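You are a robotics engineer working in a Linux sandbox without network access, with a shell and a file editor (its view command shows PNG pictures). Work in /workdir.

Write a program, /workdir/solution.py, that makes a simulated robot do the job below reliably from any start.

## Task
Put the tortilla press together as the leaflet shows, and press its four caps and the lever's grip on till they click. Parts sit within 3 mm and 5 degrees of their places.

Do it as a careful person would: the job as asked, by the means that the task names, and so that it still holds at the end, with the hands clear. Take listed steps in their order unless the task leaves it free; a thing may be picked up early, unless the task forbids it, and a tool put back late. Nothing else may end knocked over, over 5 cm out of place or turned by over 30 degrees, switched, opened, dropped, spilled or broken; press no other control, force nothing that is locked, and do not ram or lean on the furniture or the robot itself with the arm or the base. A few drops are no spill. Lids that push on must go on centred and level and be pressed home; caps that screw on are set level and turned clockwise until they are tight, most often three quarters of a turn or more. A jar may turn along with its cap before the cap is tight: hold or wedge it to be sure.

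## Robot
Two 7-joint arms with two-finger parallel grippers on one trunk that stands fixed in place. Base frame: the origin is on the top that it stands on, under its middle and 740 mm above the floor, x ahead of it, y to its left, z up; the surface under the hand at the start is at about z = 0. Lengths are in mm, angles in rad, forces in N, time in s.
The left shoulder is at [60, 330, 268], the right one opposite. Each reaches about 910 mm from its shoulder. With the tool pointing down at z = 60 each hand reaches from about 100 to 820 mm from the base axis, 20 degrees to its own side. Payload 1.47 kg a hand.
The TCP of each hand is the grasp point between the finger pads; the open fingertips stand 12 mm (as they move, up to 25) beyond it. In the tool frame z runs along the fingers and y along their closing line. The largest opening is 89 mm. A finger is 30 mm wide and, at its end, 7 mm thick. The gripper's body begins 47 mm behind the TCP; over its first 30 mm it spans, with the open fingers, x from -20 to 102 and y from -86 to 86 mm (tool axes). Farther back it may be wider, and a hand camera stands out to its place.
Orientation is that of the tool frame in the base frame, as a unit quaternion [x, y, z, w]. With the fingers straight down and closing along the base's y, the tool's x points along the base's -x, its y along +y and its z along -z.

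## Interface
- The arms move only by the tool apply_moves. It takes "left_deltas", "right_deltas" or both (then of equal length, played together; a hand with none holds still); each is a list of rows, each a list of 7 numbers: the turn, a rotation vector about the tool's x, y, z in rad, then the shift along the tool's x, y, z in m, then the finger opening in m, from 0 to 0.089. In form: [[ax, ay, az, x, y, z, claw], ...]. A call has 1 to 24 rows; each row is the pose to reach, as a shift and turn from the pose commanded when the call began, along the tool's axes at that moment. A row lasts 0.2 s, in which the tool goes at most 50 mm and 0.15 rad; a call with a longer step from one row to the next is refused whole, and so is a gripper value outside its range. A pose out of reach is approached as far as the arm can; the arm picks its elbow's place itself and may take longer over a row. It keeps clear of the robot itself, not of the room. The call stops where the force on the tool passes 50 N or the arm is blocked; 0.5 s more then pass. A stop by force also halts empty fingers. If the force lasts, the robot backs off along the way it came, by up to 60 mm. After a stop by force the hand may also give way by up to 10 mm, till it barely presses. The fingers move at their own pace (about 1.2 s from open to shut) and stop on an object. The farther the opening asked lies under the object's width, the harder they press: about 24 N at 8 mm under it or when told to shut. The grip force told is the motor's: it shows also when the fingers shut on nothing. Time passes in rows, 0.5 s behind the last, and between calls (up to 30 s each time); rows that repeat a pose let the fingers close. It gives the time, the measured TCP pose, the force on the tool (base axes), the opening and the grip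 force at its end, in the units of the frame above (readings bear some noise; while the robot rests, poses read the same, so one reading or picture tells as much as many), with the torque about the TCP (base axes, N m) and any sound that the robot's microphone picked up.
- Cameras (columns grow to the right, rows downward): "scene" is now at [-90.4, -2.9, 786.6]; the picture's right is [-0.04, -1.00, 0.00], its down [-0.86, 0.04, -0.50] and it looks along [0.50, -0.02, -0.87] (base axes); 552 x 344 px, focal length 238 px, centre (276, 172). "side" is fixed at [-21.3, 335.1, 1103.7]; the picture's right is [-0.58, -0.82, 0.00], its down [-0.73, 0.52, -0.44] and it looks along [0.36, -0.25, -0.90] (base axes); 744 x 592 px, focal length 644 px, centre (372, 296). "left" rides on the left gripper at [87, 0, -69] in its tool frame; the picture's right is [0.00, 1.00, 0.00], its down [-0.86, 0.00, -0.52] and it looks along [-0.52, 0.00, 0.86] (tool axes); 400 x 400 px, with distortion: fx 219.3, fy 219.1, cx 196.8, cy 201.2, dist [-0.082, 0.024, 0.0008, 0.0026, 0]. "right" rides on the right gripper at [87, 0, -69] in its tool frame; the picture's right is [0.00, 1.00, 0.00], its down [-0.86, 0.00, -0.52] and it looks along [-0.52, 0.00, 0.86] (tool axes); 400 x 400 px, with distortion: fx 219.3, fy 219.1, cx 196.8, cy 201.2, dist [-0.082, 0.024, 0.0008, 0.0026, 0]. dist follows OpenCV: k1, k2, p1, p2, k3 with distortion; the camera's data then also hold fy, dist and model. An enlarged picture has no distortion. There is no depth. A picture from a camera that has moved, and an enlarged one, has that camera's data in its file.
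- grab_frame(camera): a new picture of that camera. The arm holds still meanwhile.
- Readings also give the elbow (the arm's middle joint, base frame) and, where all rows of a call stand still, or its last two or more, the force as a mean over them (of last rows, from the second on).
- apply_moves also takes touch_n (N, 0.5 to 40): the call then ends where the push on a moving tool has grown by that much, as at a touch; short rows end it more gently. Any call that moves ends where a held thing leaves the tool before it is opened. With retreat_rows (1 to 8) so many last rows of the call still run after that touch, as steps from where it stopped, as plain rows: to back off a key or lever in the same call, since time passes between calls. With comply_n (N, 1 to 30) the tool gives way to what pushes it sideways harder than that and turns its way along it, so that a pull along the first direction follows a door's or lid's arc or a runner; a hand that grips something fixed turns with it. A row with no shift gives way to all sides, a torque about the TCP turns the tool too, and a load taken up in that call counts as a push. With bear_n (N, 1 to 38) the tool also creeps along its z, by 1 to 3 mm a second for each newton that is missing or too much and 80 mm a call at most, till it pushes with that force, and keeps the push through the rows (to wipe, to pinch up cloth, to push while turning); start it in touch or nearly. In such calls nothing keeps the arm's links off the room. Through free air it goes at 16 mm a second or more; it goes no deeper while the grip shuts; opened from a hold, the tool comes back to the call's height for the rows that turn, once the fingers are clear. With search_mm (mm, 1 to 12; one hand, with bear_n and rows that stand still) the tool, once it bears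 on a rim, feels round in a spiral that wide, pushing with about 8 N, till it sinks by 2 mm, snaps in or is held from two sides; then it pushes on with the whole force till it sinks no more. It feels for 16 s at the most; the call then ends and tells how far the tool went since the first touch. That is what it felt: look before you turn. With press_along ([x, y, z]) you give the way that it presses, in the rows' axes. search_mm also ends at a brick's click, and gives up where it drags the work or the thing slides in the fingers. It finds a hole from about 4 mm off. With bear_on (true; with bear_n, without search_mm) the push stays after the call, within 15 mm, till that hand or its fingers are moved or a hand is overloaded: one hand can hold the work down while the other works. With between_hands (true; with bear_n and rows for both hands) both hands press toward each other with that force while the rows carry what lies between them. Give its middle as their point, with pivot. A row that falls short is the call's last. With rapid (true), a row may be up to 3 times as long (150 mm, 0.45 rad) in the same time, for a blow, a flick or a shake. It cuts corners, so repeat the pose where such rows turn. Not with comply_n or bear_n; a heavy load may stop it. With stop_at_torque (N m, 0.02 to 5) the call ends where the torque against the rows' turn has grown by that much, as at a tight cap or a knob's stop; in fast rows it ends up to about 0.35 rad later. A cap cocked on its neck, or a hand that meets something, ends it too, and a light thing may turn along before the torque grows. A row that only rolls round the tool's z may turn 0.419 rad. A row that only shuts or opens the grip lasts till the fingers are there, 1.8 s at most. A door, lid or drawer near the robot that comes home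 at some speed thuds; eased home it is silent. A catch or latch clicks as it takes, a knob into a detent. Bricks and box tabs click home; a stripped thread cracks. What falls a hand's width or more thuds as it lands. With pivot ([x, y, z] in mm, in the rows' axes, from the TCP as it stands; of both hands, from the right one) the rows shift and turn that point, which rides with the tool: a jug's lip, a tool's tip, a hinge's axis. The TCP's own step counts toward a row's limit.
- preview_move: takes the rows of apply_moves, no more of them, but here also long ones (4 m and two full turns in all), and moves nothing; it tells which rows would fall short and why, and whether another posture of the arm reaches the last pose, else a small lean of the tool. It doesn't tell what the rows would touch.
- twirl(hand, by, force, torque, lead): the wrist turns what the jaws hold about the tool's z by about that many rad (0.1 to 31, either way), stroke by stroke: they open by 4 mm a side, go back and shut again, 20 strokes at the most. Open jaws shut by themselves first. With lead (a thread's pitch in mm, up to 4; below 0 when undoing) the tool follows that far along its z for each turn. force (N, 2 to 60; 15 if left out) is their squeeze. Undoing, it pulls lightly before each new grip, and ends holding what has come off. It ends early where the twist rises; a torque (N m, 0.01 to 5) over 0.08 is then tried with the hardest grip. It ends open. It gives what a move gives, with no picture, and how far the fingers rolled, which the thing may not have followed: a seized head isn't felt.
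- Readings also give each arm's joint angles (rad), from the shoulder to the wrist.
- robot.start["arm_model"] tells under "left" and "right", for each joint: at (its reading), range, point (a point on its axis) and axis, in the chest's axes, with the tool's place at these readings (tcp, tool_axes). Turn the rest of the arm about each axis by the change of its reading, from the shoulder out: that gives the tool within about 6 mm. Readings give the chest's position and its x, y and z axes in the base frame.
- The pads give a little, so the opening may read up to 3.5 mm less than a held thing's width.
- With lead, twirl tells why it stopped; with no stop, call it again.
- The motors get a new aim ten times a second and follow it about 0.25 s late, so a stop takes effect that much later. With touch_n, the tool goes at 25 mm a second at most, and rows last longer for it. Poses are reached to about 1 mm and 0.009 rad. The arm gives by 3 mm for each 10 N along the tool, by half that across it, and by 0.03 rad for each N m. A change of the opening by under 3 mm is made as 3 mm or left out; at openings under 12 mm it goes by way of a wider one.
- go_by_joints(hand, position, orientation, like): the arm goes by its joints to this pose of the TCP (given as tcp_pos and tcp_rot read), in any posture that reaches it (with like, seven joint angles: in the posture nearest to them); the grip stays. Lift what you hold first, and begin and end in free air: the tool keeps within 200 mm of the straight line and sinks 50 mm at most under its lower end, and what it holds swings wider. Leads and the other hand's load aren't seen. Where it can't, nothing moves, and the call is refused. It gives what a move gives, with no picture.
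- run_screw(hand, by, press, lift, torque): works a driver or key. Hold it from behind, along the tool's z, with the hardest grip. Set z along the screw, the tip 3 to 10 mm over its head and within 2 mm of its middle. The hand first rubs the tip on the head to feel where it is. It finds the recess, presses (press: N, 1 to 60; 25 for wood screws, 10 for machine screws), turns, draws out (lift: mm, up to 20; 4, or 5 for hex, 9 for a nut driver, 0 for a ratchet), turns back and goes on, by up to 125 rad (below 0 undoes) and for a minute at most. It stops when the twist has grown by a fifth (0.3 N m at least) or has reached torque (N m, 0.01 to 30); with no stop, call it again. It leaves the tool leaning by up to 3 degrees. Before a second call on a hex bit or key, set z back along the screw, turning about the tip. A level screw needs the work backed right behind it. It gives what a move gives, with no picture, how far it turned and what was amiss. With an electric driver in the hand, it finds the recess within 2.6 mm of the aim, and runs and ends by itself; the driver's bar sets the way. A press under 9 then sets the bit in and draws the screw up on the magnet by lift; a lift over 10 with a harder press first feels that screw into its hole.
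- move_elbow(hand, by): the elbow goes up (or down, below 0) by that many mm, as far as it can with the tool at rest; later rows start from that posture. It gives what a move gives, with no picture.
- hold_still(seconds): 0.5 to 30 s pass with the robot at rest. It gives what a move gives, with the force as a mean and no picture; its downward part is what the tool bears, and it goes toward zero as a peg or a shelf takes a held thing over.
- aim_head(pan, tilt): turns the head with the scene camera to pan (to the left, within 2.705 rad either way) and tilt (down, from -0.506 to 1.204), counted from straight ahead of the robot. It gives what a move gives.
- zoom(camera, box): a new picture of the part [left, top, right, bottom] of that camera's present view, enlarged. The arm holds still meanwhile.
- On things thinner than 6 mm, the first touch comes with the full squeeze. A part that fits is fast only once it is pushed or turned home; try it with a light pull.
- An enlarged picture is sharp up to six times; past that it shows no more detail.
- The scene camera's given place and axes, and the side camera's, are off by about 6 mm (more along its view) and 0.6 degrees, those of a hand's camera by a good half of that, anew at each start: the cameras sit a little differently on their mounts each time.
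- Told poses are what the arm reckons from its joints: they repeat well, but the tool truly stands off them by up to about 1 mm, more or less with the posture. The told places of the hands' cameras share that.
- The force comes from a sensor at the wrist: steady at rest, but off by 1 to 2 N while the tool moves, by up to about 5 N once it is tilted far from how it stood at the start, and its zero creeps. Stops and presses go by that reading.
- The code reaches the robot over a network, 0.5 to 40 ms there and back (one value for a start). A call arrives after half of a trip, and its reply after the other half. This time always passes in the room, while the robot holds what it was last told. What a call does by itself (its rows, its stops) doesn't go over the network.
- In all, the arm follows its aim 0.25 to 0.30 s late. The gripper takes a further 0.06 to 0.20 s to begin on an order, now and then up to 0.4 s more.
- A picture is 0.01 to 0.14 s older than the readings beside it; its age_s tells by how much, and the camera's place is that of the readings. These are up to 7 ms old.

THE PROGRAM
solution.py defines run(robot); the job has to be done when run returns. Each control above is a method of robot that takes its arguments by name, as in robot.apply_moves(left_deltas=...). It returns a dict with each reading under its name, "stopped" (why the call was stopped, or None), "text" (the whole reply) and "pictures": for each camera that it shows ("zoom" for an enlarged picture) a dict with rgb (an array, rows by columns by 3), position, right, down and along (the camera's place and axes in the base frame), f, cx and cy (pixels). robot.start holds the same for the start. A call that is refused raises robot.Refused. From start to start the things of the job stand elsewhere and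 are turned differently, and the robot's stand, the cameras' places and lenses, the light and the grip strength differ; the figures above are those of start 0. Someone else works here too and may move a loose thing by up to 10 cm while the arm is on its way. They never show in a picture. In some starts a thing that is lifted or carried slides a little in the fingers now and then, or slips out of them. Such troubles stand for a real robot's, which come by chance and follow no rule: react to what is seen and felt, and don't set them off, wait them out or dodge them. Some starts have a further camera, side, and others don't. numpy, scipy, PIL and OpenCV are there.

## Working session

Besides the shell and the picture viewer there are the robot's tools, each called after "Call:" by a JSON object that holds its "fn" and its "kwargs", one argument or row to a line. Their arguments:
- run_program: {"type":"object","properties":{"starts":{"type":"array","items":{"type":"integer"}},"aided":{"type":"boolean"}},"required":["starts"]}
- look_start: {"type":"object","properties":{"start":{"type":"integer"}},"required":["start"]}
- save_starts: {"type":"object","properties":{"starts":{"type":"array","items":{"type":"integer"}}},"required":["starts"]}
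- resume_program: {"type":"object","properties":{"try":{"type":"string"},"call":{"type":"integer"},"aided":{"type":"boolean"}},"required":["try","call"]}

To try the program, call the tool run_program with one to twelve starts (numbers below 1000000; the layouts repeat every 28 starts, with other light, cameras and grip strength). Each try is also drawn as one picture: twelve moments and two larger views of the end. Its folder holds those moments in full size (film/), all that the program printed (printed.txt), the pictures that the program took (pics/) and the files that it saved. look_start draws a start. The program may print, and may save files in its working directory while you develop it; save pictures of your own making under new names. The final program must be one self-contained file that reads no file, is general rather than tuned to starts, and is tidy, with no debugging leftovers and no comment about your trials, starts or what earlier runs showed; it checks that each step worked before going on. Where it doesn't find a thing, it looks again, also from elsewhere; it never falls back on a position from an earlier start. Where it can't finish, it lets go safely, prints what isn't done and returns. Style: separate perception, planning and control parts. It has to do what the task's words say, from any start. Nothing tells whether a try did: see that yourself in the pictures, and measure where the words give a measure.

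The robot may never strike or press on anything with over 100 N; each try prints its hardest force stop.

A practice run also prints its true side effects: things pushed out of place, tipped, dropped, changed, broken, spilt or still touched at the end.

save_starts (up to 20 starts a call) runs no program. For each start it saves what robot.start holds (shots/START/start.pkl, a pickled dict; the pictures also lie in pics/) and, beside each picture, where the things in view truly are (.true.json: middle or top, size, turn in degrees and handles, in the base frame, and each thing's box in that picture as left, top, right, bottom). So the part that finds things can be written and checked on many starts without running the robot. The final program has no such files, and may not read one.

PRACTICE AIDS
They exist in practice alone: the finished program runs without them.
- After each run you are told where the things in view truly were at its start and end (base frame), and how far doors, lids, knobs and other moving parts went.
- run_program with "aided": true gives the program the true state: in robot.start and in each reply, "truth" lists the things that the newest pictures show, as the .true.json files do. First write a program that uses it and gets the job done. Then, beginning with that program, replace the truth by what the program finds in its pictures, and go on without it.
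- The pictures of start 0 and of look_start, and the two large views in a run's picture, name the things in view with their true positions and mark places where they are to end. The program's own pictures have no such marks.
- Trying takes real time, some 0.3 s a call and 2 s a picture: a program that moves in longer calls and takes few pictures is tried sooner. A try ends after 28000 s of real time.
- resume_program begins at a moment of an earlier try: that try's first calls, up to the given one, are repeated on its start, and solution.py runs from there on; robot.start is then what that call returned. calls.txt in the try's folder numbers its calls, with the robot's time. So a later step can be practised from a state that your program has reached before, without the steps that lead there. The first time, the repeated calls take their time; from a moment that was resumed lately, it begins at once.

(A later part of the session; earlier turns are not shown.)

```bash
cd /workdir; cat src/2_perception.py
```

```text
# ======================================================================================
# Perception: laying the shapes over the edges in pictures
# ======================================================================================

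DIRECTIONS = 12     # edge directions told apart in a coarse search
BATCH = 200_000     # pixels looked up at a time in it
CHANCE = 0.4        # share of an outline that meets some edge anywhere

# A tint is the pair log(red / green), log(green / blue). The parts' tints are told less that of the bench's wood.
WOOD_TINT, GREY = np.array([0.15, 0.14]), [(-0.18, -0.22)]
TINTS = {"pin": [(0.05, 0.5)], "cap": [(0.3, 0.2)], "block": [(-0.57, 0.04)], "lever": [(0.5, -0.15), (0.2, -0.2)],
         "grip": GREY, "leaf": GREY, "base": GREY}
LIKE_IN_TINT = {"grip": ("base", "leaf", "lever", "mast", "stands"), "cap": ("lever", "stands")}

BENCH_TOP = Box((20, 660), (-600, 600), (-1, 150))      # the space in which the large things are looked for
PLAN_PIXEL = 3.0
# How the large parts lie: the height of the foot, and the height over it and the width of the coloured face.
LYING = {"base": (12, 38, 100), "leaf": (22, 7, 100), "lever": (20, 14, 16)}
# How a fallen part is searched for: with what grain, and at which yaws, pitches and rolls, in degrees.
SLANTS = {"leaf": (4.5, range(0, 360, 6), range(-32, 33, 8), range(-32, 33, 8)),
          "lever": (4.5, range(0, 180, 3), range(-35, 36, 5), range(0, 180, 45)),
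          "block": (2.5, range(0, 180, 6), range(-90, 90, 9), range(0, 90, 30))}


class View:
    """An enlarged picture, its camera's pose, and the robot's own parts that stand before it."""

    def __init__(self, picture, frame=None, screens=()):
        axes = np.column_stack([picture[name] for name in ("right", "down", "along")])
        self.pose = pose(picture["position"], rot(rotvec(axes))) if frame is None else frame
        self.rgb, self.screens = np.asarray(picture["rgb"], np.float32), list(screens)
        self.focal, self.middle = picture["f"], np.array([picture["cx"], picture["cy"]]) - 0.5
        self.size, self.slopes = np.array(self.rgb.shape[1::-1]), slopes(self.rgb, 1.0)

    @property
    def eye(self):
        return self.pose[:3, 3]

    def moved(self, twist):
        """The same picture, with its camera shifted and turned along its own axes."""
        view = copy.copy(self)
        view.pose = self.pose @ pose(twist[:3], rot(twist[3:]))
        return view

    def shrunk(self, shrink):
        return cv2.resize(self.rgb, None, fx=1 / shrink, fy=1 / shrink, interpolation=cv2.INTER_AREA)

    def depth(self, points):
        return (points - self.eye) @ self.pose[:3, 2]

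    def project(self, points):
        own = carry(inverse(self.pose), points)
        return self.focal * own[..., :2] / np.maximum(own[..., 2:], 1) + self.middle

    def shows(self, points, border=3):
        pixels = self.project(points)
        return ((pixels > border) & (pixels < self.size - 1 - border)).all(-1)

    def on_level(self, pixels, height):
        """The points at this height that the pixels show."""
        flat = (np.asarray(pixels) - self.middle) / self.focal
        rays = np.concatenate([flat, np.ones_like(flat[..., :1])], -1) @ self.pose[:3, :3].T
        return self.eye + rays * (height - self.eye[2]) / rays[..., 2:]


def sample(image, pixels):
    pixels = np.asarray(pixels, np.float32)
    return cv2.remap(image, pixels[..., 0], pixels[..., 1], cv2.INTER_LINEAR, borderMode=cv2.BORDER_REPLICATE)


def slopes(rgb, blur):
    """Each colour's slope along the rows and down the columns, in units of the picture's grain."""
    smooth = cv2.GaussianBlur(rgb, (0, 0), blur)
    light = np.sqrt(cv2.GaussianBlur(rgb.mean(2), (0, 0), 6)[..., None] + 15)
    grey = smooth.mean(2, keepdims=True)
    tinted = grey + 2 * (smooth - grey)
    both = np.array([cv2.Sobel(tinted, -1, *order) / light for order in ((1, 0), (0, 1))])
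    return both / max(np.median(np.sqrt((both ** 2).sum((0, 3)))), 0.25)


def edge_strength(by_column, by_row, cosine, sine):
    """How much steeper the picture is across a direction than along it."""
    across, along = by_column * cosine + by_row * sine, by_row * cosine - by_column * sine
    return np.sqrt(across ** 2 @ np.ones(3)) - np.sqrt(along ** 2 @ np.ones(3))


def belief(strength):
    square = np.maximum(strength, 0) ** 2
    return square / (square + 4)


class Outline:
    """The points of a thing's edges that a view should show, and the edges' normals in the picture."""

    def __init__(self, thing, view, others=(), step=1.0):
        self.view, self.step = view, max(step, min(thing.shape.radius / 20, 3.0))
        eye, solids = carry(inverse(thing.pose), view.eye), thing.shape.solids
        edges = [(np.full(len(points), index), points, directions) for index, solid in enumerate(solids)
                 for points, directions in solid.edges(eye, self.step)]
        owner, own, directions = (np.concatenate(column) for column in zip(*edges))
        points = carry(thing.pose, own)
        seen = view.shows(points)
        for index, solid in enumerate(solids):
            seen &= (owner == index) | ~blocked(solid, eye, own, -0.2)
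        for screen, margin in [(other, -0.5) for other in others] + [(own_part, 1.5) for own_part in view.screens]:
            seen[seen] = ~screen.hides(view.eye, points[seen], margin)
        self.points, self.pixels = points[seen], view.project(points[seen])
        self.across = unit(np.cross(self.points - view.eye, directions[seen] @ thing.pose[:3, :3].T) + 1e-9)
        normals = self.across @ view.pose[:3, :2]
        self.normals = unit(normals)
        self.mm_per_pixel = view.depth(self.points) / view.focal * norm(normals, axis=1)

    def find_edges(self, reach):
        """For each point, how many mm off the best edge within reach lies, and the belief in it."""
        if not len(self.points):
            return np.zeros(0), np.zeros(0)
        count = int(np.ceil(reach / np.median(self.mm_per_pixel))) + 1
        ticks = np.arange(-count, count + 1)
        lines = self.pixels[:, None] + ticks[:, None] * self.normals[:, None]
        along = 1.5 * self.normals[:, None, ::-1] * [1, -1]
        by_column, by_row = (sum(sample(slope, lines + side * along) for side in (-1, 0, 1)) / 3
                             for slope in self.view.slopes)
        strength = edge_strength(by_column, by_row, *self.normals.T[:, :, None, None])
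        before, here, after = strength[:, :-2], strength[:, 1:-1], strength[:, 2:]
        peaks = np.where((here >= before) & (here > after), np.maximum(here, 0), 0)
        best = np.argmax(np.sqrt(peaks) * np.exp(-(ticks[1:-1] / count) ** 2), axis=1)
        before, here, after, peak = (column[np.arange(len(best)), best] for column in (before, here, after, peaks))
        fraction = np.clip((after - before) / np.maximum(2 * (2 * here - before - after), 1e-6), -0.5, 0.5)
        return (ticks[1:-1][best] + fraction) * self.mm_per_pixel, belief(peak)


def twist_between(start, end, pivot):
    """The shift of the pivot (a point of the frames) and the turn that lead from start to end."""
    return np.r_[carry(end, pivot) - carry(start, pivot), rotvec(end[:3, :3] @ start[:3, :3].T)]


def twisted(frame, twist, pivot):
    return shifted(turned(frame, twist[3:], carry(frame, pivot)), twist[:3])


def leeway(shifts, turns, axes=np.eye(3)):
    """The covariance of a pose that may be off by these mm along and degrees about the axes."""
    both = np.kron(np.eye(2), axes)
    return both @ np.diag(np.r_[np.broadcast_to(shifts, 3), rad(np.broadcast_to(turns, 3))] ** 2) @ both.T


FREE = leeway(10, 20)
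LEVEL = leeway((15, 15, 0.5), (0.2, 0.2, 4))
ABOUT_LEVEL = leeway((15, 15, 10), (0.6, 0.6, 4))
FIXED = leeway(0.001, 0.001)
POSTURE_LEEWAY = leeway(0.3, 0.06)
MOUNT_LEEWAY = leeway((3, 3, 5), 0.5)
FINE = (2.5, 1.5, 1.0, 0.7, 0.7)

Fit = collections.namedtuple("Fit", "thing views share score offsets")
NOTHING = Fit(None, [], 0.0, -np.inf, None)


def narrowing(reach):
    """Reaches for a fit that starts this far off."""
    return (*np.geomspace(reach, 1.5, 2 + int(reach / 2)), *FINE[2:])


def best_of(fits):
    return max(fits, key=lambda found: found.score, default=NOTHING)


def edge_equations(outline, reach, pivot):
    """The outline's misses, their weights, and how they change with a twist of the thing and of the camera."""
    misses, beliefs = outline.find_edges(reach)
    own, across = carry(inverse(outline.view.pose), outline.points), outline.across @ outline.view.pose[:3, :3]
    by_thing = np.c_[outline.across, np.cross(outline.points - pivot, outline.across)]
    return misses, beliefs ** 2 * outline.step, by_thing, -np.c_[across, np.cross(own, across)]


def robust_step(misses, weights, slope, scale, prior, off):
    """The change that best explains the misses, leaving out those far over the scale."""
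    step = np.zeros(len(off))
    for width in scale * np.array([2, 1.5, 1, 1, 1, 1]):
        weighted = slope.T * weights / (1 + ((misses - slope @ step) / width) ** 2) ** 2
        step = np.linalg.solve(weighted @ slope + prior, weighted @ misses - prior @ off)
    return step


def fit(guess, views, unsure=FREE, others=(), reaches=FINE, each_view=POSTURE_LEEWAY, all_views=FIXED, start=None):
    """Moves the guess, from the start if there is one, till its outline lies on the edges in the views.
    The cameras give a little too: each by itself, as the arm's reckoning errs, and all alike, as their mount does."""
    count, pivot = len(views), guess.shape.centre
    cameras = np.kron(np.eye(count), each_view) + np.kron(np.ones((count, count)), all_views)
    prior = np.linalg.inv(block_diag(unsure, cameras))
    if guess.kind == "lever" and abs(guess.pose[2, 1]) < 0.05:       # too slender to show a slight roll
        prior[3:6, 3:6] += np.outer(guess.pose[:3, 0], guess.pose[:3, 0]) / rad(0.05) ** 2
    thing, moved, offsets = start or guess, views, np.zeros((count, 6))
    for reach in reaches:
        misses, weights, by_thing, by_camera = zip(*[
            edge_equations(Outline(thing, view, others), reach, thing.centre) for view in moved])
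        step = robust_step(np.concatenate(misses), np.concatenate(weights),
                           np.c_[np.vstack(by_thing), block_diag(*by_camera)], 0.4 * reach, prior,
                           np.r_[twist_between(guess.pose, thing.pose, pivot), offsets.ravel()])
        thing = thing.at(twisted(thing.pose, step[:6], pivot))
        offsets = offsets + step[6:].reshape(count, 6)
        moved = [view.moved(offset) for view, offset in zip(views, offsets)]
    return Fit(thing, moved, *agreement(thing, moved, others), offsets)


def agreement(thing, views, others=(), within=0.5):
    """The share of the thing's outline that lies on edges, and by how many mm that beats chance."""
    found = length = 0.0
    for view in views:
        outline = Outline(thing, view, others)
        misses, beliefs = outline.find_edges(1.5 * within)
        found += outline.step * (beliefs * np.exp(-(misses / within) ** 4)).sum()
        length += outline.step * len(beliefs)
    return found / max(length, 20), found - CHANCE * length


@functools.lru_cache(maxsize=6)
def edge_maps(view, shrink):
    """For each direction, the belief in an edge at or beside each pixel of the shrunk picture."""
    by_column, by_row = slopes(view.shrunk(shrink), 0.6)
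    maps = [belief(edge_strength(by_column, by_row, np.cos(turn), np.sin(turn)) / 1.5)
            for turn in circle(DIRECTIONS) / 2]
    return np.array([0.3 * own + 0.7 * cv2.dilate(own, np.ones((3, 3))) - CHANCE for own in maps], np.float32)


def shift_scorer(view, centre, shifts, grain, others):
    """A function that scores a guess about the centre at each of the shifts, by the view's edges under its outline."""
    shrink = max(1.0, round(grain * view.focal / view.depth(centre), 1))
    moves = np.round((view.project(centre + shifts) - view.project(centre)) / shrink).astype(int)
    pad = np.abs(moves).max() + 1
    maps = np.pad(edge_maps(view, shrink), ((0, 0), (pad, pad), (pad, pad)))
    moves, move_of_shift = np.unique(moves[:, 1] * maps.shape[2] + moves[:, 0], return_inverse=True)

    def scores(guess):
        outline = Outline(guess, view, others, grain)
        columns, rows = ((outline.pixels + 0.5) / shrink).astype(int).T + pad
        turns = np.round(np.arctan2(*outline.normals.T[::-1]) / np.pi * DIRECTIONS).astype(int) % DIRECTIONS
        places = np.ravel_multi_index((turns, rows, columns), maps.shape)
        batches = np.array_split(places, 1 + len(places) * len(moves) // BATCH)
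        return sum(maps.ravel()[batch[:, None] + moves].sum(0) for batch in batches)[move_of_shift]
    return scores


def match(guesses, views, shifts, grain, others=()):
    """Tries each guess at each of the shifts, with pixels `grain` mm wide.
    Gives the guesses, each at its best shift, and the best of them first."""
    scorers, placed = [shift_scorer(view, guesses[0].centre, shifts, grain, others) for view in views], []
    for guess in guesses:
        scores = sum((scorer(guess) for scorer in scorers), np.zeros(len(shifts)))
        placed.append((scores.max(), guess.at(shifted(guess.pose, shifts[scores.argmax()]))))
    return [guess for _, guess in sorted(placed, key=lambda pair: -pair[0])]


def grid(*reaches, step):
    """Shifts along x, y and z, up to the reaches either way."""
    ticks = [np.arange(-round(reach / step), round(reach / step) + 1) * step for reach in reaches]
    return np.stack(np.meshgrid(*ticks), -1).reshape(-1, 3).astype(float)


@functools.lru_cache(maxsize=None)
def orientations(kind):
    """The ways a part of this kind may lie, closely enough spaced to start a fit from."""
    if kind in ROUND:
        return [rot(heading(turn) * tilt) for tilt in rad(np.arange(0, 181, 15))
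                for turn in circle(max(1, int(round(24 * np.sin(tilt)))))]
    leans = [(0, 0), (0, 12), (0, -12), (25, 0), (-25, 0), (45, 0)] if kind == "block" else [(0, 0)]
    yaws = circle(90)[:45] if kind == "block" else circle(120)
    return [rot(Z * yaw) @ rot(Y * rad(pitch)) @ rot(X * rad(roll)) for yaw in yaws for roll, pitch in leans]


def track(guess, views, unsure, others, shifts, **cameras):
    """The best fit of a thing that is turned about as guessed, but may be off by any of the shifts."""
    starts = [guess, *match([guess], views, shifts, 0.8, others)]
    return best_of(fit(guess, views, unsure, others, start=start, **cameras) for start in starts)


def align(guess, views, reach, degrees, others=()):
    """The guess, shifted and turned on its level by up to so much, where it best matches the views."""
    turns = rad(np.arange(-degrees, degrees + 0.1, 0.5))
    guesses = [guess.at(turned(guess.pose, Z * turn, guess.centre)) for turn in turns]
    return match(guesses, views, grid(reach, reach, 0, step=1.5), 1.5, others)[0]


def recognise(guess, views, others, reach=(16, 16, 12), unsure=FREE, **cameras):
    """The best fit of a thing that lies any way round, with its middle near that of the guess."""
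    centre, grain = guess.shape.centre, max(1.0, guess.shape.radius / 45)
    guesses = [guess.at(pose(guess.centre - turn @ centre, turn)) for turn in orientations(guess.kind)]
    unlike, along = [], 2 if guess.kind in ROUND else 0
    for option in match(guesses, views, grid(*reach, step=grain), grain, others)[:40]:
        if len(unlike) < 7 and all(angle(option.pose[:3, along], other.pose[:3, along]) > 0.3 for other in unlike):
            unlike.append(option)
    if grain > 1.5:
        unlike = [align(option, views, 2.5 * grain, 3, others) for option in unlike[:4]]
    starts = [best_of(fit(option, views, unsure, others, narrowing(3), **cameras) for option in [guess] + unlike).thing]
    if guess.kind in ROUND:
        starts.append(starts[0].at(turned(starts[0].pose, np.pi * starts[0].pose[:3, 0], starts[0].centre)))
    shifts = grid(*np.minimum(reach, (5, 5, 3)), step=0.8)
    return best_of(track(start, views, unsure, others, shifts, **cameras) for start in starts)


def rolled(thing, degrees, flips=(0,)):
    """The thing rolled about its length by each of the angles, and turned end for end by each of the flips."""
    middle = (thing.shape.solids[0].low + thing.shape.solids[0].high) / 2
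    turns = [rot(Z * flip) @ rot(X * roll) for flip in rad(flips) for roll in rad(degrees)]
    return [thing.at(thing.pose @ pose(middle - turn @ middle, turn)) for turn in turns]


def by_its_paint(lever, views, others):
    """The edges of the lever's bar look alike upside down, end for end and slid along it; its red paint does not."""
    along = lever.pose[:3, 0]
    options = [option.at(shifted(option.pose, slide * along))
               for option in rolled(lever, (0, 180), (0, 180)) for slide in range(-48, 49, 2)]
    scores = np.zeros(len(options))
    for view in views:
        across = unit(np.cross(along, view.eye - lever.centre))
        probes = lever.centre + grid(175, 35, 0, step=1.5) @ [along, across, Z]
        probes = probes[view.shows(probes) & ~np.any([other.hides(view.eye, probes) for other in others], axis=0)]
        redness = sample(tints_of(view.rgb)[0] @ [1, -1], view.project(probes)[None])[0]
        redness -= 0.6 * np.percentile(redness, 90)
        for index, option in enumerate(options):
            eye, own = (carry(inverse(option.pose), points) for points in (view.eye, probes))
            spans = (solid.span(eye, own - eye, 0) for solid in lever.shape.solids)
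            bar, hub, axle, peg = (np.where(enter < leave, enter, np.inf) for enter, leave in spans)
            scores[index] += redness[np.minimum(bar, hub) < np.minimum(axle, peg)].sum()
    return options[scores.argmax()]


def recognise_aslant(guess, views, others):
    """The best fit of a flat or long part that has fallen onto other things, somewhere near the guess."""
    grain, yaws, pitches, rolls = SLANTS[guess.kind]
    turns = [rot(Z * yaw) @ rot(Y * pitch) @ rot(X * roll)
             for yaw, pitch, roll in rad(list(itertools.product(yaws, pitches, rolls)))]
    guesses = [guess.at(pose(guess.centre - turn @ guess.shape.centre, turn)) for turn in turns]
    options = match(guesses, views, grid(10 * grain, 10 * grain, 9 * grain, step=grain), grain, others)[:12]
    if guess.kind == "lever":
        guesses = [variant for option in options for variant in rolled(option, range(0, 180, 15), (0, 180))]
        options = match(guesses, views, grid(12, 12, 12, step=3), 3.0, others)[:12]
    found = best_of(fit(option, views, FREE, others, narrowing(2 * grain)) for option in options).thing
    if guess.kind == "lever":
        found = by_its_paint(found, views, others)
    return best_of(track(start, views, FREE, others, grid(4, 4, 4, step=0.8))
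                   for start in rolled(found, range(-30, 31, 6)))


def find_in_hand(held, tool, view, others):
    """The best fit of a held part, which may have slid and turned between the pads: a little, or else a lot."""
    guess, axes = held.at(tool @ held.pose), tool[:3, :3]
    unsure = leeway((1.2, 0.3, 3), (0.7, 5, 0.7), axes)

    def starts(degrees, reach):
        guesses = [guess.at(turned(guess.pose, turn * axes[:, 1], carry(tool, 15 * Z)))
                   for turn in rad(np.arange(-degrees, degrees + 1, 2))]
        return match(guesses, [view], grid(*reach, step=0.8) @ axes.T, 0.8, others)[:3]

    fits = [fit(guess, [view], unsure, others, each_view=FIXED, start=start)
            for start in [guess, *starts(30, (10, 0, 14))]]
    if best_of(fits).share < 0.45:
        far = [fit(start, [view], unsure, others, each_view=FIXED) for start in starts(120, (26, 0, 18))]
        fits += [found for found in far if found.share > 0.55]
    return best_of(fits)


def seeing(views, thing):
    return [view for view in views if view.shows(thing.surface).mean() > 0.2]


def from_above(view, height, others=()):
    """The view as it would look from far over the bench, for what lies at this height; the others are painted out."""
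    far, columns, rows = 1e5, *((BENCH_TOP.high - BENCH_TOP.low)[:2] / PLAN_PIXEL).astype(int)
    eye = (BENCH_TOP.low + BENCH_TOP.high) / 2 * [1, 1, 0] + (far + height) * Z
    camera = dict(position=eye, right=X, down=-Y, along=-Z, f=far / PLAN_PIXEL, cx=columns / 2, cy=rows / 2)
    points = View(dict(camera, rgb=np.zeros((rows, columns, 3)))).on_level(np.indices((columns, rows)).T, height)
    beyond = (view.eye + 1.2 * (points - view.eye)).reshape(-1, 3)
    hidden = sum((other.hides(view.eye, beyond, 6) for other in others), np.zeros(len(beyond))) > 0
    rgb = sample(view.rgb, view.project(points)).astype(np.uint8)
    return View(dict(camera, rgb=cv2.inpaint(rgb, hidden.reshape(rows, -1).astype(np.uint8), 3, cv2.INPAINT_TELEA)))


def tints_of(rgb):
    """Each pixel's tint less that of the wood in the picture, and whether it is about as warm as wood."""
    tints = -np.diff(np.log(cv2.GaussianBlur(rgb, (0, 0), 0.7) + 4), axis=2)
    wooden = norm(tints - WOOD_TINT, axis=2) < 0.18
    return tints - (np.median(tints[wooden], axis=0) if wooden.mean() > 0.1 else WOOD_TINT), wooden


def find_board(overview, views):
    """The board lies on the bench: where a stretch of its size is yellower than that, or where its edges match."""
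    plan = from_above(overview, BOARD_TOP)
    tints, wooden = tints_of(plan.rgb)
    yellower = wooden * np.clip((tints[..., 1] - tints[..., 0] - 0.04) / 0.04, -1, 1)
    size, middle = (SHAPES["board"].high - SHAPES["board"].low)[:2], plan.eye * [1, 1, 0]
    shifts = grid(*((BENCH_TOP.high - BENCH_TOP.low)[:2] - size) / 2, 0, step=4)
    colour = sample(cv2.blur(yellower, (size / PLAN_PIXEL).astype(int).tolist()), plan.project(middle + shifts[None]))
    guess = Thing("board", level(middle))
    starts = [guess.at(level(middle + shifts[colour.argmax()])), *match([guess], [plan], shifts, 4.0)]
    return best_of(fit(align(start, views, 15, 6), views, LEVEL, (), narrowing(4), each_view=FIXED) for start in starts)


def find_leaflet(overview, board):
    """The leaflet leans somewhere behind the board."""
    guesses = [Thing("leaflet", board.pose @ level([185, y, 0], yaw) @ pose(ORIGIN, rot(Y * LEAFLET_LEAN)))
               for y in range(-450, 451, 30) for yaw in rad([-4, -2, 0, 2, 4])]
    start = match(guesses, [overview], grid(28, 16, 0, step=4), 4.0)[0]
    return fit(start, [overview], LEVEL, (), narrowing(6), each_view=FIXED)


def likeness(rgb, kind):
    """How like this kind's colour each pixel is, from 0 to 1."""
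    ratios = (tints_of(rgb)[0] @ [1, 1j])[..., None] / (np.array(TINTS[kind]) @ [1, 1j])
    along, aside = ratios.real, ratios.imag
    return (np.clip(2.5 * along - 0.8, 0, 1) * np.exp(-(aside / (0.45 * np.maximum(along, 0.7))) ** 4)).max(-1)


def large_parts(kind, overview, views, others, expected=()):
    """Fits of the base, the leaf or the lever, lying about level anywhere on the bench: where it is expected,
    where its colour shows and then, as metal may mirror any colour, without regard to that."""
    foot, face, width = LYING[kind]
    plan = from_above(overview, foot + face, others)
    shifts = grid(*(BENCH_TOP.high - BENCH_TOP.low)[:2] / 2 - 60, 0, step=6)
    middle = plan.eye * [1, 1, 0] + foot * Z
    points = middle + face * Z + shifts
    colour = cv2.GaussianBlur(likeness(plan.rgb, kind), (0, 0), width / PLAN_PIXEL / 4)
    free = ~np.any([other.hides(overview.eye, points, 15) for other in others], axis=0)
    guesses = [Thing(kind, level(middle, yaw) @ pose(-SHAPES[kind].centre * [1, 1, 0])) for yaw in circle(72)]
    starts = [thing for thing in expected if seeing(views, thing)]
    for tried in filter(np.any, (free & (sample(colour, plan.project(points[None]))[0] > 0.4), free)):
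        most = len(starts) + 2
        for option in match(guesses, [plan], shifts[tried], 6.0)[:12]:
            if len(starts) < most and seeing(views, option) and all(
                    norm(option.centre - old.centre) > 30 for old in starts):
                starts.append(option)
    unsure = ABOUT_LEVEL if kind == "base" else LEVEL
    for start in starts:
        seen = recognise(start, seeing(views, start), others, (24, 24, 0), unsure, each_view=FIXED)
        note("large", seen)
        if seen.share > 0.2:
            yield seen


def colour_spots(view, kind):
    """The pixels at which the view shows a patch of this kind's size and colour, each with its plainness."""
    radius, shrink = int(SHAPES[kind].radius * 0.6), max(1.0, 2.0 * view.focal * -view.pose[2, 2] / view.eye[2])
    like = likeness(view.shrunk(shrink), kind)
    plainness = cv2.GaussianBlur(like, (0, 0), radius / 3.5) - cv2.GaussianBlur(like, (0, 0), radius)
    peaks = (plainness == cv2.dilate(plainness, np.ones((radius | 1, radius | 1)))) & (plainness > 0.28)
    return [(plainness[row, column], (np.array([column, row]) + 0.5) * shrink - 0.5)
            for row, column in np.argwhere(peaks[2:-2, 2:-2]) + 2]


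def first_landed(points, things, height):
    """The first of the points that lies less than this high over one of the things, or else the last."""
    landed = np.any([thing.distance(points - height * Z) < 0 for thing in things], axis=0)
    return points[landed.argmax() if landed.any() else -1]


def small_parts(kind, views, known, doubted, anywhere=False):
    """Fits of the small parts of this kind that the views show, the plainest first. known() gives the things found
    so far, and doubted(place) tells where not to look; things of like colour are passed over, unless `anywhere`."""
    shape, spots = SHAPES[kind], []
    height, passed = (shape.high[2] - shape.low[2]) / 2, () if anywhere else LIKE_IN_TINT.get(kind, ())
    for view in views:
        for plainness, pixel in colour_spots(view, kind):
            ray = np.array([view.on_level(pixel, height + under) for under in range(110, -1, -1)])
            spots.append((plainness, view, pixel, first_landed(ray, known(), height)))
    for _, view, pixel, place in sorted(spots, key=lambda spot: -spot[0]):
        alike = [thing for thing in known() if thing.kind in (kind, "leaflet", *passed)]
        behind = view.on_level([pixel], 0)
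        if doubted(place) or any(thing.hides(view.eye, behind, 3)[0] for thing in alike + view.screens):
            continue
        guess, reach = Thing(kind, pose(place - shape.centre)), np.array([0.7, 0.7, 0]) * shape.radius
        seen = recognise(guess, [view], known(), reach, leeway((10, 10, 1), 20))
        note("spot", seen)
        apart = all(norm(seen.thing.centre - thing.centre) > 22 for thing in alike)
        if apart and seen.share > (0.45 if kind == "grip" else 0.25):
            yield seen
```

```bash
cd /workdir; head -c 29000 src/3_planning.py
```

```text
# ======================================================================================
# Planning: postures, clearance, viewpoints, grasps and routes
# ======================================================================================

SIDES = ("left", "right")
WIDE_OPEN = 89.0
AMPLE, NARROW, RELEASE = 16.0, 7.0, 12.0        # how much wider than a part the fingers open to take it and to let go
MOST_LEAN = rad(68)
NEIGHBOURLY = 50.0      # a small part that lies nearer than this to another may be in the hand's way
CAMERA_PLACE = np.array([87.0, 0.0, -70.0])
SILL_RIGHT, SILL_AHEAD = 620.0, 345.0       # from the board's middle to the window sills
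EDGE_LEFT = 590.0                           # and to the bench's left edge
UNDER_SILLS, MOST_RECESS = 380.0, 70.0      # up to this height the walls lie back from the sills, by so much at most
MAST_FOOT = Thing("mast", np.eye(4), Shape(rod(50, 0, 135), Box((-100, 75), (-25, 25), (50, 135))))
MAST = Thing("mast", np.eye(4), Shape(*MAST_FOOT.shape.solids, Box((-110, 25), (-25, 25), (135, 700)),
                                      Box((-160, 0), (-80, 80), (700, 870))))
SHOULDERS = [Thing("shoulder", level([60, y, 0]), Shape(rod(62, 0, 320))) for y in (330, -330)]
HUBS = [(360, 60, 240), (340, 260, 300)]        # for the left arm
TRAVEL_FLOOR = 100.0        # the hand swings over this height, clear of whatever may have been moved

# The right arm, stretched upward, from its shoulder: joints below the link, its two ends, its radius.
LINKS = [(0, (0, 0, -240), (0, 0, -110), 70), (1, (0, 0, -110), (0, 0, 0), 50), (1, (0, 0, 0), (0, 30, 0), 52),
         (2, (0, 30, 0), (0, 85, 0), 50), (2, (0, 85, 0), (0, 70, 110), 42), (2, (0, 60, 115), (0, 0, 135), 46),
         (2, (0, 0, 135), (0, 0, 200), 46), (3, (0, 0, 200), (52, 0, 293), 46), (3, (52, 10, 293), (52, -30, 293), 46),
         (4, (52, -30, 293), (52, -85, 293), 46), (4, (52, -85, 293), (-10, -60, 390), 40),
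         (4, (-10, -60, 390), (-25, 0, 420), 42), (4, (-25, 0, 420), (-25, 0, 480), 42),
         (5, (-25, 0, 480), (-25, 60, 560), 38), (5, (-25, 60, 560), (-25, 65, 635), 36),
         (6, (-25, 40, 635), (-25, -10, 635), 42), (6, (-25, 0, 635), (-101, 0, 635), 44),
         (6, (-101, 0, 625), (-101, 0, 700), 44)]

# The faces that a part is held by: how far apart they are, their middle, and how far from it they reach.
# Its flanks lie across its y, its ends across its z.
Faces = collections.namedtuple("Faces", "width middle reach")
FLANKS = {"pin": Faces(16.0, 19.5 * Z, 6.5), "cap": Faces(31.0, 6.2 * Z, 6.2), "grip": Faces(32.0, 20 * Z, 12),
          "block": Faces(21.6, ORIGIN, 10), "leaf": Faces(31.6, 12 * Z - 13 * X, 6),
          "lever": Faces(21.6, 7 * Z - 113 * X, 6)}
ENDS = {"pin": Faces(27.0, 13.5 * Z, 4), "cap": Faces(14.0, 7 * Z, 4), "grip": Faces(36.0, 18 * Z, 4),
        "lever": Faces(12.6, 7 * Z - 113 * X, 10)}
ALONG = {"leaf": (0, 25), "lever": (0, 27, -27, 54, -54)}       # how far from the middle a long part may be held

# Tilts in degrees to leave a part at: upright, about to fall upright, lying, about to fall over, upside down.
RESTING = {"cap": [[0], [15, -15, 30, -30, 45, -45], [90, -90], [180]],
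           "grip": [[0], [15, -15], [90, -90], [105, -105, 120, -120], [180]],
           "pin": [[0], [90, -90], [105, -105, 120, -120], [180]],
           "lever": [[0], [25, -25, 50, -50], [115, -115]]}


class Kinematics:
    """One arm's joints, worked out from the model that the robot tells."""

    def __init__(self, start, side):
        model = start["arm_model"][side]
        chest = pose(start["chest position"], rot(rotvec(np.transpose(start["chest axes"]))))
        self.ranges = np.array(model["range"])
        self.points, self.axes = carry(chest, model["point"]), unit(np.array(model["axis"]) @ chest[:3, :3].T)
        self.tip = chest @ pose(model["tcp"], rot(rotvec(np.transpose(model["tool_axes"]))))
        self.tip, self.points, self.axes = self.forward(-np.array(model["at"]))
        self.sense = np.sign(self.axes[0, 2])
        balls = [(link, self.points[0] + place * [1, self.sense, 1], radius)
                 for link, a, b, radius in LINKS for place in np.linspace(a, b, 4)]
        self.links, self.centres, self.radii = (np.array(column) for column in zip(*balls))

    def frames(self, joints):
        frames = [np.eye(4)]
        for point, axis, joint in zip(self.points, self.axes, joints):
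            turn = rot(axis * joint)
            frames.append(frames[-1] @ pose(point - turn @ point, turn))
        return np.array(frames)

    def forward(self, joints):
        """The tool's pose, a point on each joint's axis, and the axes."""
        frames = self.frames(joints)
        turn = functools.partial(np.einsum, "nij,nj->ni", frames[:7, :3, :3])
        return frames[7] @ self.tip, turn(self.points) + frames[:7, :3, 3], turn(self.axes)

    def balls(self, joints):
        frames = self.frames(joints)[self.links]
        return np.einsum("nij,nj->ni", frames[:, :3, :3], self.centres) + frames[:, :3, 3]

    def solve(self, tool):
        """Joints that reach the pose with the elbow upright and well off their limits, or None."""
        toward = tool[:3, 3] - 250 * tool[:3, 2] - self.points[0]
        joints = np.array([self.sense * np.arctan2(toward[1], toward[0]), 0, 0, 2.1, 0, 1, 0])
        joints[6] = self.sense * rotvec(self.forward(joints)[0][:3, :3].T @ tool[:3, :3])[2]
        for _ in range(40):
            now, points, axes = self.forward(joints)
            error = twist_between(now, tool, ORIGIN) / [300, 300, 300, 1, 1, 1]
            if norm(error) < 1e-3:
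                joints[6] = (joints[6] + np.pi) % (2 * np.pi) - np.pi
                room = np.minimum(joints - self.ranges[:, 0], self.ranges[:, 1] - joints)
                return joints if (room > [0.3, 0.1, 0, 0.08, 0.9, 0.1, 0.2]).all() and joints[3] > 0.55 else None
            slope = np.r_[np.cross(axes, now[:3, 3] - points).T / 300, axes.T] * [1, 1, 0, 1, 1, 1, 1]
            step = slope.T @ np.linalg.solve(slope @ slope.T + 1e-3 * np.eye(6), error)
            joints = joints + step * min(1, 0.4 / np.abs(step).max())
        return None


def awkwardness(joints):
    """A cost for a stretched or folded arm, and for a wrist that is twisted or nearly straight."""
    excess = [1.3 - joints[3], joints[3] - 2.8, abs(joints[4]) - 1.0, 0.5 - joints[5], 1.5 * (abs(joints[6]) - 2.1)]
    return 3 * float(np.square(np.maximum(excess, 0)).sum())


def crowding(gaps, least, ample):
    """A cost that is nothing from the ample gap on, and endless under the least."""
    gaps = np.atleast_1d(gaps)
    return np.inf if gaps.min() < least else float((np.maximum((ample - gaps) / (ample - least), 0) ** 2).sum())


def gap_between(a, b):
    gap = b.distance(a.surface).min()
    return min(gap, a.distance(b.surface).min()) if gap < 25 else gap


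class Bench:
    """What is known of the things on the bench."""

    def __init__(self):
        self.base = self.board = None
        self.fixed, self.loose = [], []
        self.fitted = {}                # by step: the part, with its pose on the base
        self.recesses = np.zeros(2)     # how far parts have shown the walls to lie back from the sills

    def on_base(self, part):
        return part.at(self.base.pose @ part.pose)

    def press(self):
        return [self.base] + [self.on_base(part) for part in self.fitted.values()] if self.base else []

    def is_on_press(self, thing):
        own = carry(inverse(self.base.pose), thing.centre)
        return self.base.shape.bounds.distance(own[None] * [1, 1, 0] + 30 * Z)[0] < 0 and own[2] > 25

    def move_base(self, base):
        """Takes the base to stand at a new pose, with all that lies on it."""
        change = base.pose @ inverse(self.base.pose)
        self.loose = [thing.at(change @ thing.pose) if self.is_on_press(thing) else thing for thing in self.loose]
        self.base = base

    def fallen(self, part):
        """The part where it would land if it fell straight down."""
        height = part.centre[2] - part.surface[:, 2].min()
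        path = part.centre - np.outer(np.arange(max(1.0, part.centre[2] - height)), Z)
        return part.at(shifted(part.pose, first_landed(path, self.things(), height) - part.centre))

    def things(self, without=None):
        things = self.press() + self.fixed + self.loose + [self.board]
        return [thing for thing in things if thing and thing is not without]

    def to_sills(self, points):
        """How far each point lies before the plane of the sill to the right, and before that of the one ahead."""
        x, y, _ = self.board.pose[:3, 3] if self.board else (2000, -2000, 0)
        return np.c_[points[:, 1] - y + SILL_RIGHT, x + SILL_AHEAD - points[:, 0]]

    def to_walls(self, points):
        sills = self.to_sills(points)
        return np.minimum(sills + self.recesses, np.maximum(sills, UNDER_SILLS - points[:, 2:])).min(1)

    def add(self, part):
        """Takes a part that has been seen from close by onto the bench. Where it lies, there is no wall."""
        self.loose.append(part)
        self.recesses = np.clip(4 - self.to_sills(part.surface).min(0), self.recesses, MOST_RECESS)

    def is_within(self, place):
        """Whether a part may lie at this place."""
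        return (place[0] > BENCH_TOP.low[0] and place[1] < self.board.centre[1] + EDGE_LEFT
                and place[2] < BENCH_TOP.high[2] and self.to_sills(place[None]).min() > -MOST_RECESS
                and min(own.distance(place[None])[0] for own in SHOULDERS) > 0)

    def may_lie(self, part):
        """Whether a real part may lie so: not sunk into the bench or the board and, if it is a small one,
        neither in mid-air nor inside another."""
        height = min(part.surface[:, 2].min(), self.board.distance(part.surface).min())
        if height < -4.5 or not self.is_within(part.centre):
            return False
        others = self.things()
        borne = height < 6 or any(gap_between(part, other) < 6 for other in others)
        inside = any(min(part.distance(other.centre[None]), other.distance(part.centre[None])) < -2
                     for other in others if other.kind in SMALL)
        return part.kind in LARGE or (borne and not inside)


class Clearance:
    """Rates poses of one arm by how near they come to the bench, the things on it and the robot itself."""

    def __init__(self, bench, arm, other, without=None):
        self.side, self.model, self.things, self.to_walls = arm.side, arm.model, bench.things(without), bench.to_walls
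        self.robot = [MAST, Thing("hand", other.tool), fingers(other.tool, other.opening)]
        self.centres, self.radii = other.model.balls(other.joints), other.model.radii

    def gaps(self, mover, balls, floor):
        """The mover's gaps to the floor, the walls and the things, and those to the robot."""
        points, low = mover.surface, self.model.links <= 2
        centres, radii = np.r_[self.centres, balls[low]], np.r_[self.radii, self.model.radii[low]]
        room = [points[:, 2].min() - floor, self.to_walls(points).min()]
        links = [(mover.distance(centres, 100) - radii).min()]
        return (np.array(room + [gap_between(mover, thing) for thing in self.things]),
                np.array(links + [gap_between(mover, thing) for thing in self.robot]))

    def of_links(self, balls):
        moving = self.model.links > 2
        balls, radii = balls[moving], self.model.radii[moving]
        gaps = [(thing.distance(balls, 100) - radii).min() for thing in self.things + self.robot]
        gaps += [(balls[:, 2] - radii).min(), (self.to_walls(balls) - radii).min()]
        apart = (norm(balls[:, None] - self.centres, axis=2) - radii[:, None] - self.radii).min()
        return crowding(gaps, 8, 35) + crowding(apart, 20, 60)

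    def of_hand(self, tool, balls, opening, spare=0.0, held=None, floor=0.0):
        movers = [(Thing("hand", tool), 5, 20), (fingers(tool, opening), 1, 4)]
        cost = 0.0
        for mover, least, ample in movers + ([(held.at(tool @ held.pose), 1, 4)] if held else []):
            near, far = self.gaps(mover, balls, floor)
            cost += crowding(near - spare, least, ample) + crowding(far, 10, 35)
            if cost == np.inf:
                break
        return cost

    def in_reach(self, tool):
        joints = self.model.solve(tool)
        return joints is not None and self.of_links(self.model.balls(joints)) < np.inf

    def of_posture(self, tool, opening, spare=0.0, held=None):
        """The cost of standing at the tool's pose."""
        joints = self.model.solve(tool)
        if joints is None:
            return np.inf
        balls = self.model.balls(joints)
        cost = awkwardness(joints) + self.of_links(balls)
        return cost + self.of_hand(tool, balls, opening, spare, held) if cost < np.inf else cost

    def of_approach(self, tool, opening):
        """The cost of working at the tool's pose, and of coming and going."""
        cost = 0.0
        for distance in (0, 20, 55, 110):
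            cost = max(cost, self.of_posture(shifted(tool, distance * outward(tool)), opening))
            if cost == np.inf:
                break
        return cost

    def lets_shut(self, tool, width):
        return all(gap_between(fingers(tool, width), thing) > 1 for thing in self.things)

    def allows_sweep(self, start, end, opening, spare, held):
        """Whether the arm may go straight from one set of joints to the other."""
        for joints in np.linspace(start, end, 2 + int(np.abs(end - start) @ [14, 14, 8, 10, 6, 6, 4])):
            balls, tool = self.model.balls(joints), self.model.forward(joints)[0]
            if self.of_links(balls) + self.of_hand(tool, balls, opening, spare, held, TRAVEL_FLOOR) == np.inf:
                return False
        return True

    def way_out(self, tool, opening, held):
        """The way to lift a part by: as the hand came, or straight up if the part then drags less on other things."""
        def drag(way):
            parts = [held.at(shifted(tool, distance * way) @ held.pose) for distance in (10, 25, 40)]
            return -sum(min(0.0, gap_between(part, thing)) for part in parts for thing in self.things)

        free = all(self.of_posture(shifted(tool, distance * Z), opening) < np.inf for distance in (20, 40))
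        return min(outward(tool), Z, key=drag) if free else outward(tool)

    def way_up(self, tool, height, opening, held):
        """A pose at this height that the tool can rise to in a straight line, or None."""
        rise = height - tool[2, 3]
        if rise < 1:
            return tool
        inward = unit(([360, 0, 0] - tool[:3, 3]) * [1, 1, 0] + 1e-6)
        for way in (outward(tool), Z, Z + 0.4 * inward, Z + inward):
            if all(self.of_posture(shifted(tool, distance / way[2] * way), opening, held=held) < np.inf
                   for distance in np.linspace(rise, 0, 1 + int(rise / 40), endpoint=False)):
                return shifted(tool, rise / way[2] * way)
        return None


def outward(tool):
    """The way that the hand leaves a part by: halfway between up and back, in the plane of the pads."""
    way = Z - tool[:3, 2]
    return unit(way - (way @ tool[:3, 1]) * tool[:3, 1])


def plan_route(clearance, arm, goal):
    """Where to rise to, the pose over the goal, and the joints to swing through from one to the other; or None.
    Where there is no room to swing straight there, the wrist turns at a hub in the open."""
    way_up = functools.cache(lambda end, height: clearance.way_up((arm.aim, goal)[end], height, arm.opening, arm.held))
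    for hub, spare, height in itertools.product((None, *HUBS), (10, 3), (0, 140, 165, 190, 220, 270, 340)):
        start, end = way_up(0, height), way_up(1, height)
        if start is None or end is None:
            continue
        stops = [arm.joints if start is arm.aim else arm.model.solve(start), arm.model.solve(end)]
        if hub:
            stops[1:1] = 2 * [arm.model.solve(pose(hub * side_signs(arm.side), pointing_down(np.pi)))]
        if any(joints is None for joints in stops):
            continue
        if hub:
            stops[1:3] = np.r_[stops[1][:6], stops[0][6]], np.r_[stops[2][:6], stops[3][6]]
        if all(clearance.allows_sweep(*leg, arm.opening, spare, arm.held) for leg in itertools.pairwise(stops)):
            return start, end, stops[1:]
    return None


def side_signs(side):
    """What the left arm's places are multiplied by for this arm."""
    return np.array([1, 1 if side == "left" else -1, 1])


def standing(arm, tool, opening):
    """The arm as it would stand, empty-handed, at this pose."""
    return types.SimpleNamespace(side=arm.side, model=arm.model, tool=tool, aim=tool, joints=arm.model.solve(tool),
                                 opening=opening, held=None)


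def parked(arm):
    """The arm high over its own side, out of the head's view and the other arm's way."""
    signs = side_signs(arm.side)
    return standing(arm, pose([300, 330, 520] * signs, pointing_down(-signs[1] * np.pi / 2)), WIDE_OPEN)


Viewpoint = collections.namedtuple("Viewpoint", "cost tool ray")


def viewpoints(clearance, thing, azimuths, elevations, extra_distances):
    distance, screens = 185 + 0.9 * thing.shape.radius, [*clearance.things, MAST, *SHOULDERS]
    for azimuth, elevation, farther in itertools.product(azimuths, rad(elevations), extra_distances):
        ray = heading(azimuth) * np.cos(elevation) - Z * np.sin(elevation)
        eye, turn = thing.centre - (distance + farther) * ray, pointing_down(azimuth, elevation - rad(69))
        tool = pose(eye - turn @ CAMERA_PLACE, turn)
        cost = clearance.of_posture(tool, WIDE_OPEN, 12)
        if cost < np.inf:
            points = thing.surface[::5]
            hidden = np.any([other.hides(eye, points, -1) for other in screens], axis=0).mean()
            yield Viewpoint(cost + 12 * hidden + farther / 60 + abs(elevation - rad(64)), tool, ray)


def plan_viewpoints(clearance, thing, elevations):
    """Tool poses from which the hand's camera sees the thing; in a corner, also low and far ones."""
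    options = list(viewpoints(clearance, thing, circle(12), elevations, (0, 80)))
    if len(options) < 5:
        options += viewpoints(clearance, thing, circle(24), (54, 42, 32), (0, 70, 140))
    return options


def next_viewpoint(options, rays, tool, wanted=None):
    """The best viewpoint that differs from the rays taken so far, lies near the tool, and looks as wanted."""
    def cost(option):
        alike = sum(8 * max(0.0, 0.6 - angle(option.ray, ray)) for ray in rays)
        unwanted = 0 if wanted is None else 6 * angle(option.ray, wanted)
        return option.cost + alike + unwanted + 0.3 * norm(rotvec(option.tool[:3, :3] @ tool[:3, :3].T))
    return min(options, key=cost)


def held_faces(held):
    """The faces that the pads bear on, for a part that has this pose in the tool's frame."""
    return (ENDS if held.kind in ENDS and abs(held.axis[1]) > 0.7 else FLANKS)[held.kind]


class Grasps:
    """The ways to hold one kind of part by its flanks or its ends, as tool poses in the part's frame, `pitch` degrees
    apart. Those of one turn are parallel; those of one family differ only in depth."""

    def __init__(self, kind, by_ends, pitch, along=0):
        self.width, middle, reach = (ENDS if by_ends else FLANKS)[kind]
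        pitches = [tilt for tilt in range(0, 360, pitch) if kind not in LARGE or (tilt + 15) % 180 <= 30]
        turns = [rot(X * by_ends * np.pi / 2) @ pointing_down(yaw, tilt)
                 for yaw in circle(1 if kind in ROUND and not by_ends else 2) for tilt in rad(pitches)]
        self.middles, rows = [pose(middle + along * X - fingertip(self.width) * turn[:, 2], turn) for turn in turns], []
        for family, (turn, aside) in enumerate(itertools.product(range(len(turns)), range(-12, 13, 3))):
            line = spread(-reach, reach, 0.5)[:, None] * (Z if by_ends else turns[turn][2])
            for depth in np.arange(-6, 14, 0.5):
                tool = self.middles[turn] @ pose([aside, 0, depth])
                borne = 0.5 * ((np.abs(line[:, 0] - aside) < 13.5) & (line[:, 2] < depth - 1.5)).sum()
                fouls = kind == "leaf" and fingers(tool, self.width).surface[:, 2].min() < middle[2] - reach + 1.5
                if 4.5 + 2 * by_ends <= borne <= 18 and not fouls:
                    cost = 0.4 * max(0, 9 - borne) - 0.03 * borne + abs(aside) / 5 + abs(along) / 8 + by_ends
                    rows.append((tool, turn, family, cost))
        self.tools, self.turns, self.families, self.costs = (np.array(column) for column in zip(*rows))
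        solids = [*SHAPES["hand"].solids, *finger_shape(int(self.width)).solids]
        corners = np.array([corner for solid in solids for corner in itertools.product(*zip(solid.low, solid.high))])
        self.corners = np.array([corners @ turn.T for turn in turns])

    def rate(self, frame, floor, most_lean):
        """Each grasp's cost for leaning when the part has this pose; endless if the hand dips under the floor."""
        lowest = (self.corners @ frame[2, :3]).min(1)[self.turns] + self.tools[:, :, 3] @ frame[2]
        lean = np.arccos(np.clip(-self.tools[:, :3, 2] @ frame[2, :3], -1, 1))
        return np.where((lowest > floor + 1.8) & (lean < most_lean), lean + 3 * lean ** 2, np.inf)


@functools.cache
def grasps_of(kind, fine):
    """The pin's are always fine, as few of them let it be stood up."""
    return [Grasps(kind, by_ends, 5 if fine or (kind == "pin" and not by_ends) else 15, along)
            for by_ends in (False, True)[:1 + (kind in ENDS)] for along in ALONG.get(kind, [0])]


def same_looking(part, fine=False):
    """The poses at which the part would lie just as it does."""
    if part.kind in ROUND:
        lean = np.arctan2(part.axis[1], part.axis[0]) if abs(part.axis[2]) < 0.995 else 0.0
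        frame = pose(part.pose[:3, 3], rot(swing(Z, part.axis)) @ rot(Z * lean))
        return [frame @ level(ORIGIN, turn) for turn in circle(48 if fine else 16)]
    return [part.pose @ pose(ORIGIN, rot(X * turn)) for turn in circle(4 if part.kind == "block" else 1)]


# Poses to leave a part at, alike but for their yaw; the height that the hand stays over; how far it may lean.
Goal = collections.namedtuple("Goal", "poses floor lean cost", defaults=[MOST_LEAN, 0.0])
Transfer = collections.namedtuple("Transfer", "cost side pick place opening part")


class Access:
    """What it costs one arm to work at a part that has one pose, grasp by grasp; worked out when asked for."""

    def __init__(self, clearance, grasps, frame, barred):
        self.clearance, self.grasps, self.frame, self.barred = clearance, grasps, frame, barred
        self.in_reach = functools.cache(lambda turn: clearance.in_reach(frame @ grasps.middles[turn]))
        self.cost = functools.cache(self.work_out)

    def tool(self, grasp):
        return self.frame @ self.grasps.tools[grasp]

    def work_out(self, grasp, spare):
        if not self.in_reach(self.grasps.turns[grasp]) or is_barred(self.barred, self.clearance.side, self.tool(grasp)):
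            return np.inf
        cost = self.clearance.of_approach(self.tool(grasp), self.grasps.width + spare)
        return cost if cost == np.inf or self.clearance.lets_shut(self.tool(grasp), self.grasps.width) else np.inf


def plan_transfer(clearances, part, goals, barred, fine=False):
    """The best way to take the part to one of the goals with one of the arms, or None.
    A fine search takes long, but finds the narrow ways that there are in tight corners."""
    options = []
    for grasps, clearance in itertools.product(grasps_of(part.kind, fine), clearances):
        picks = [Access(clearance, grasps, frame, barred) for frame in same_looking(part, fine)]
        at_picks = [grasps.costs + grasps.rate(pick.frame, part.surface[:, 2].min(), MOST_LEAN) for pick in picks]
        for goal in goals:
            places = [Access(clearance, grasps, frame, barred) for frame in goal.poses]
            at_goal = grasps.rate(goal.poses[0], goal.floor, goal.lean)
            for pick, at_pick in zip(picks, at_picks):
                costs = at_pick + 1.5 * at_goal + goal.cost
                order = np.argsort(costs)[:np.isfinite(costs).sum()]
                options += [(costs[grasp], grasp, pick, places)
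                            for grasp in order[np.unique(grasps.families[order], return_index=True)[1]]]
    best = Transfer(np.inf, *[None] * 5)
    for cost, grasp, pick, places in sorted(options, key=lambda option: option[0]):
        if cost > best.cost - 1.5:
            break
        if cost + pick.cost(grasp, NARROW) < best.cost:
            at_pick, spare = min((pick.cost(grasp, AMPLE), AMPLE), (pick.cost(grasp, NARROW) + 1, NARROW))
            place = min(places, key=lambda access: access.cost(grasp, RELEASE))
            cost += at_pick + place.cost(grasp, RELEASE)
            if cost < best.cost:
                best = Transfer(cost, pick.clearance.side, pick.tool(grasp), place.tool(grasp),
                                pick.grasps.width + spare, part.at(pick.frame))
    return best if best.side else None


def plan_placing(clearance, held, frames, barred):
    """The best of the poses to leave a held part at, as the tool's pose there; or None."""
    tools = [frame @ inverse(held.pose) for frame in frames]
    leans = [angle(tool[:3, 2], -Z) for tool in tools]
    options = [(clearance.of_approach(tool, held_faces(held).width + RELEASE) + 3 * lean ** 2, tool)
               for tool, lean in zip(tools, leans) if lean < MOST_LEAN and not is_barred(barred, clearance.side, tool)]
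    cost, tool = min(options, key=lambda option: option[0], default=(np.inf, None))
    return tool if cost < np.inf else None


def is_barred(barred, side, tool):
    """Whether the arm has failed at a pose like this one before."""
    return any(side == other and norm(twist_between(failed, tool, ORIGIN) / [20, 20, 20, 0.3, 0.3, 0.3]) < 1
               for other, failed in barred)


def pressing_pose(spot, turn):
    """The tool's pose, turned this way in the spot's frame, at which the lowest of the shut fingertips is on it."""
    lowest = -np.sign(turn[2].round(6)) * [15, 7, fingertip(0)]
    return spot @ pose(-turn @ lowest, turn)


def plan_presses(bench, arms, spots, barred, lean):
    """For each of one or two spots (frames, z up) an arm and its pose; the first hand leans by so much, any way."""
    def cost(arm, tool, other):
        if is_barred(barred, arm.side, tool):
            return np.inf
        return Clearance(bench, arm, other).of_approach(shifted(tool, 5 * Z), 0)

    def ways(spot, arm, other):
        leans = [rot(heading(way) * lean) for way in circle(4)] if lean and spot is spots[0] else [np.eye(3)]
        tools = [pressing_pose(spot, pointing_down(yaw) @ turn) for yaw in circle(12) for turn in leans]
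        trips = [norm(twist_between(arm.tool, tool, ORIGIN) / [300, 300, 300, 3, 3, 3]) for tool in tools]
        return [(cost(arm, tool, parked(other)) + trip, (arm, tool)) for tool, trip in zip(tools, trips)]

    options = [tuple(zip(*choice)) for order in (arms, arms[::-1])
               for choice in itertools.product(*map(ways, spots, order, order[::-1]))]
    least, best = np.inf, None
    for costs, presses in sorted(options, key=lambda option: sum(option[0])):
        total = sum(costs)
        if total > least - 0.5 or total == np.inf:
            break
        for (first, first_tool), (second, tool) in itertools.pairwise(presses):
            other = standing(first, first_tool, 0)
            total += cost(second, tool, other)
            if total < least and not plan_route(Clearance(bench, second, other), parked(second), shifted(tool, 40 * Z)):
                total = np.inf
        if total < least:
            least, best = total, presses
    return best


def free_spots(bench, clearances, part, count=7):
    """Flat places in easy reach, with nothing about them, to put the part down on; the best first."""
    own = grid(220, 440, 0, step=20)
    inside = -Box((-160, 160), (-300, 300), (-500, 500)).distance(own)
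    points = carry(bench.board.pose, own) * [1, 1, 0] + np.outer(inside > 0, BOARD_TOP * Z)
    others, radius = [thing for thing in bench.things(part) if thing is not bench.board], min(part.shape.radius, 60)
    room = np.min([thing.distance(points + 5 * Z, 150) for thing in others], axis=0) - radius
    easy = np.min([thing.distance(points + 5 * Z, 300) for thing in SHOULDERS + [MAST]], axis=0)
    usable = ((np.abs(inside) > 0.6 * radius + 8) & (room > 8) & (easy > 90) & (points[:, 0] < 500)
              & ((inside < 0) | (own[:, 1] < 150)))
    costs = (norm(points - part.centre, axis=1) / 20 + np.abs(points[:, 1]) / 12
             - np.minimum(room, 50) - np.minimum(easy, 170) / 2)
    spots = []
    for point in points[usable][np.argsort(costs[usable])]:
 
```

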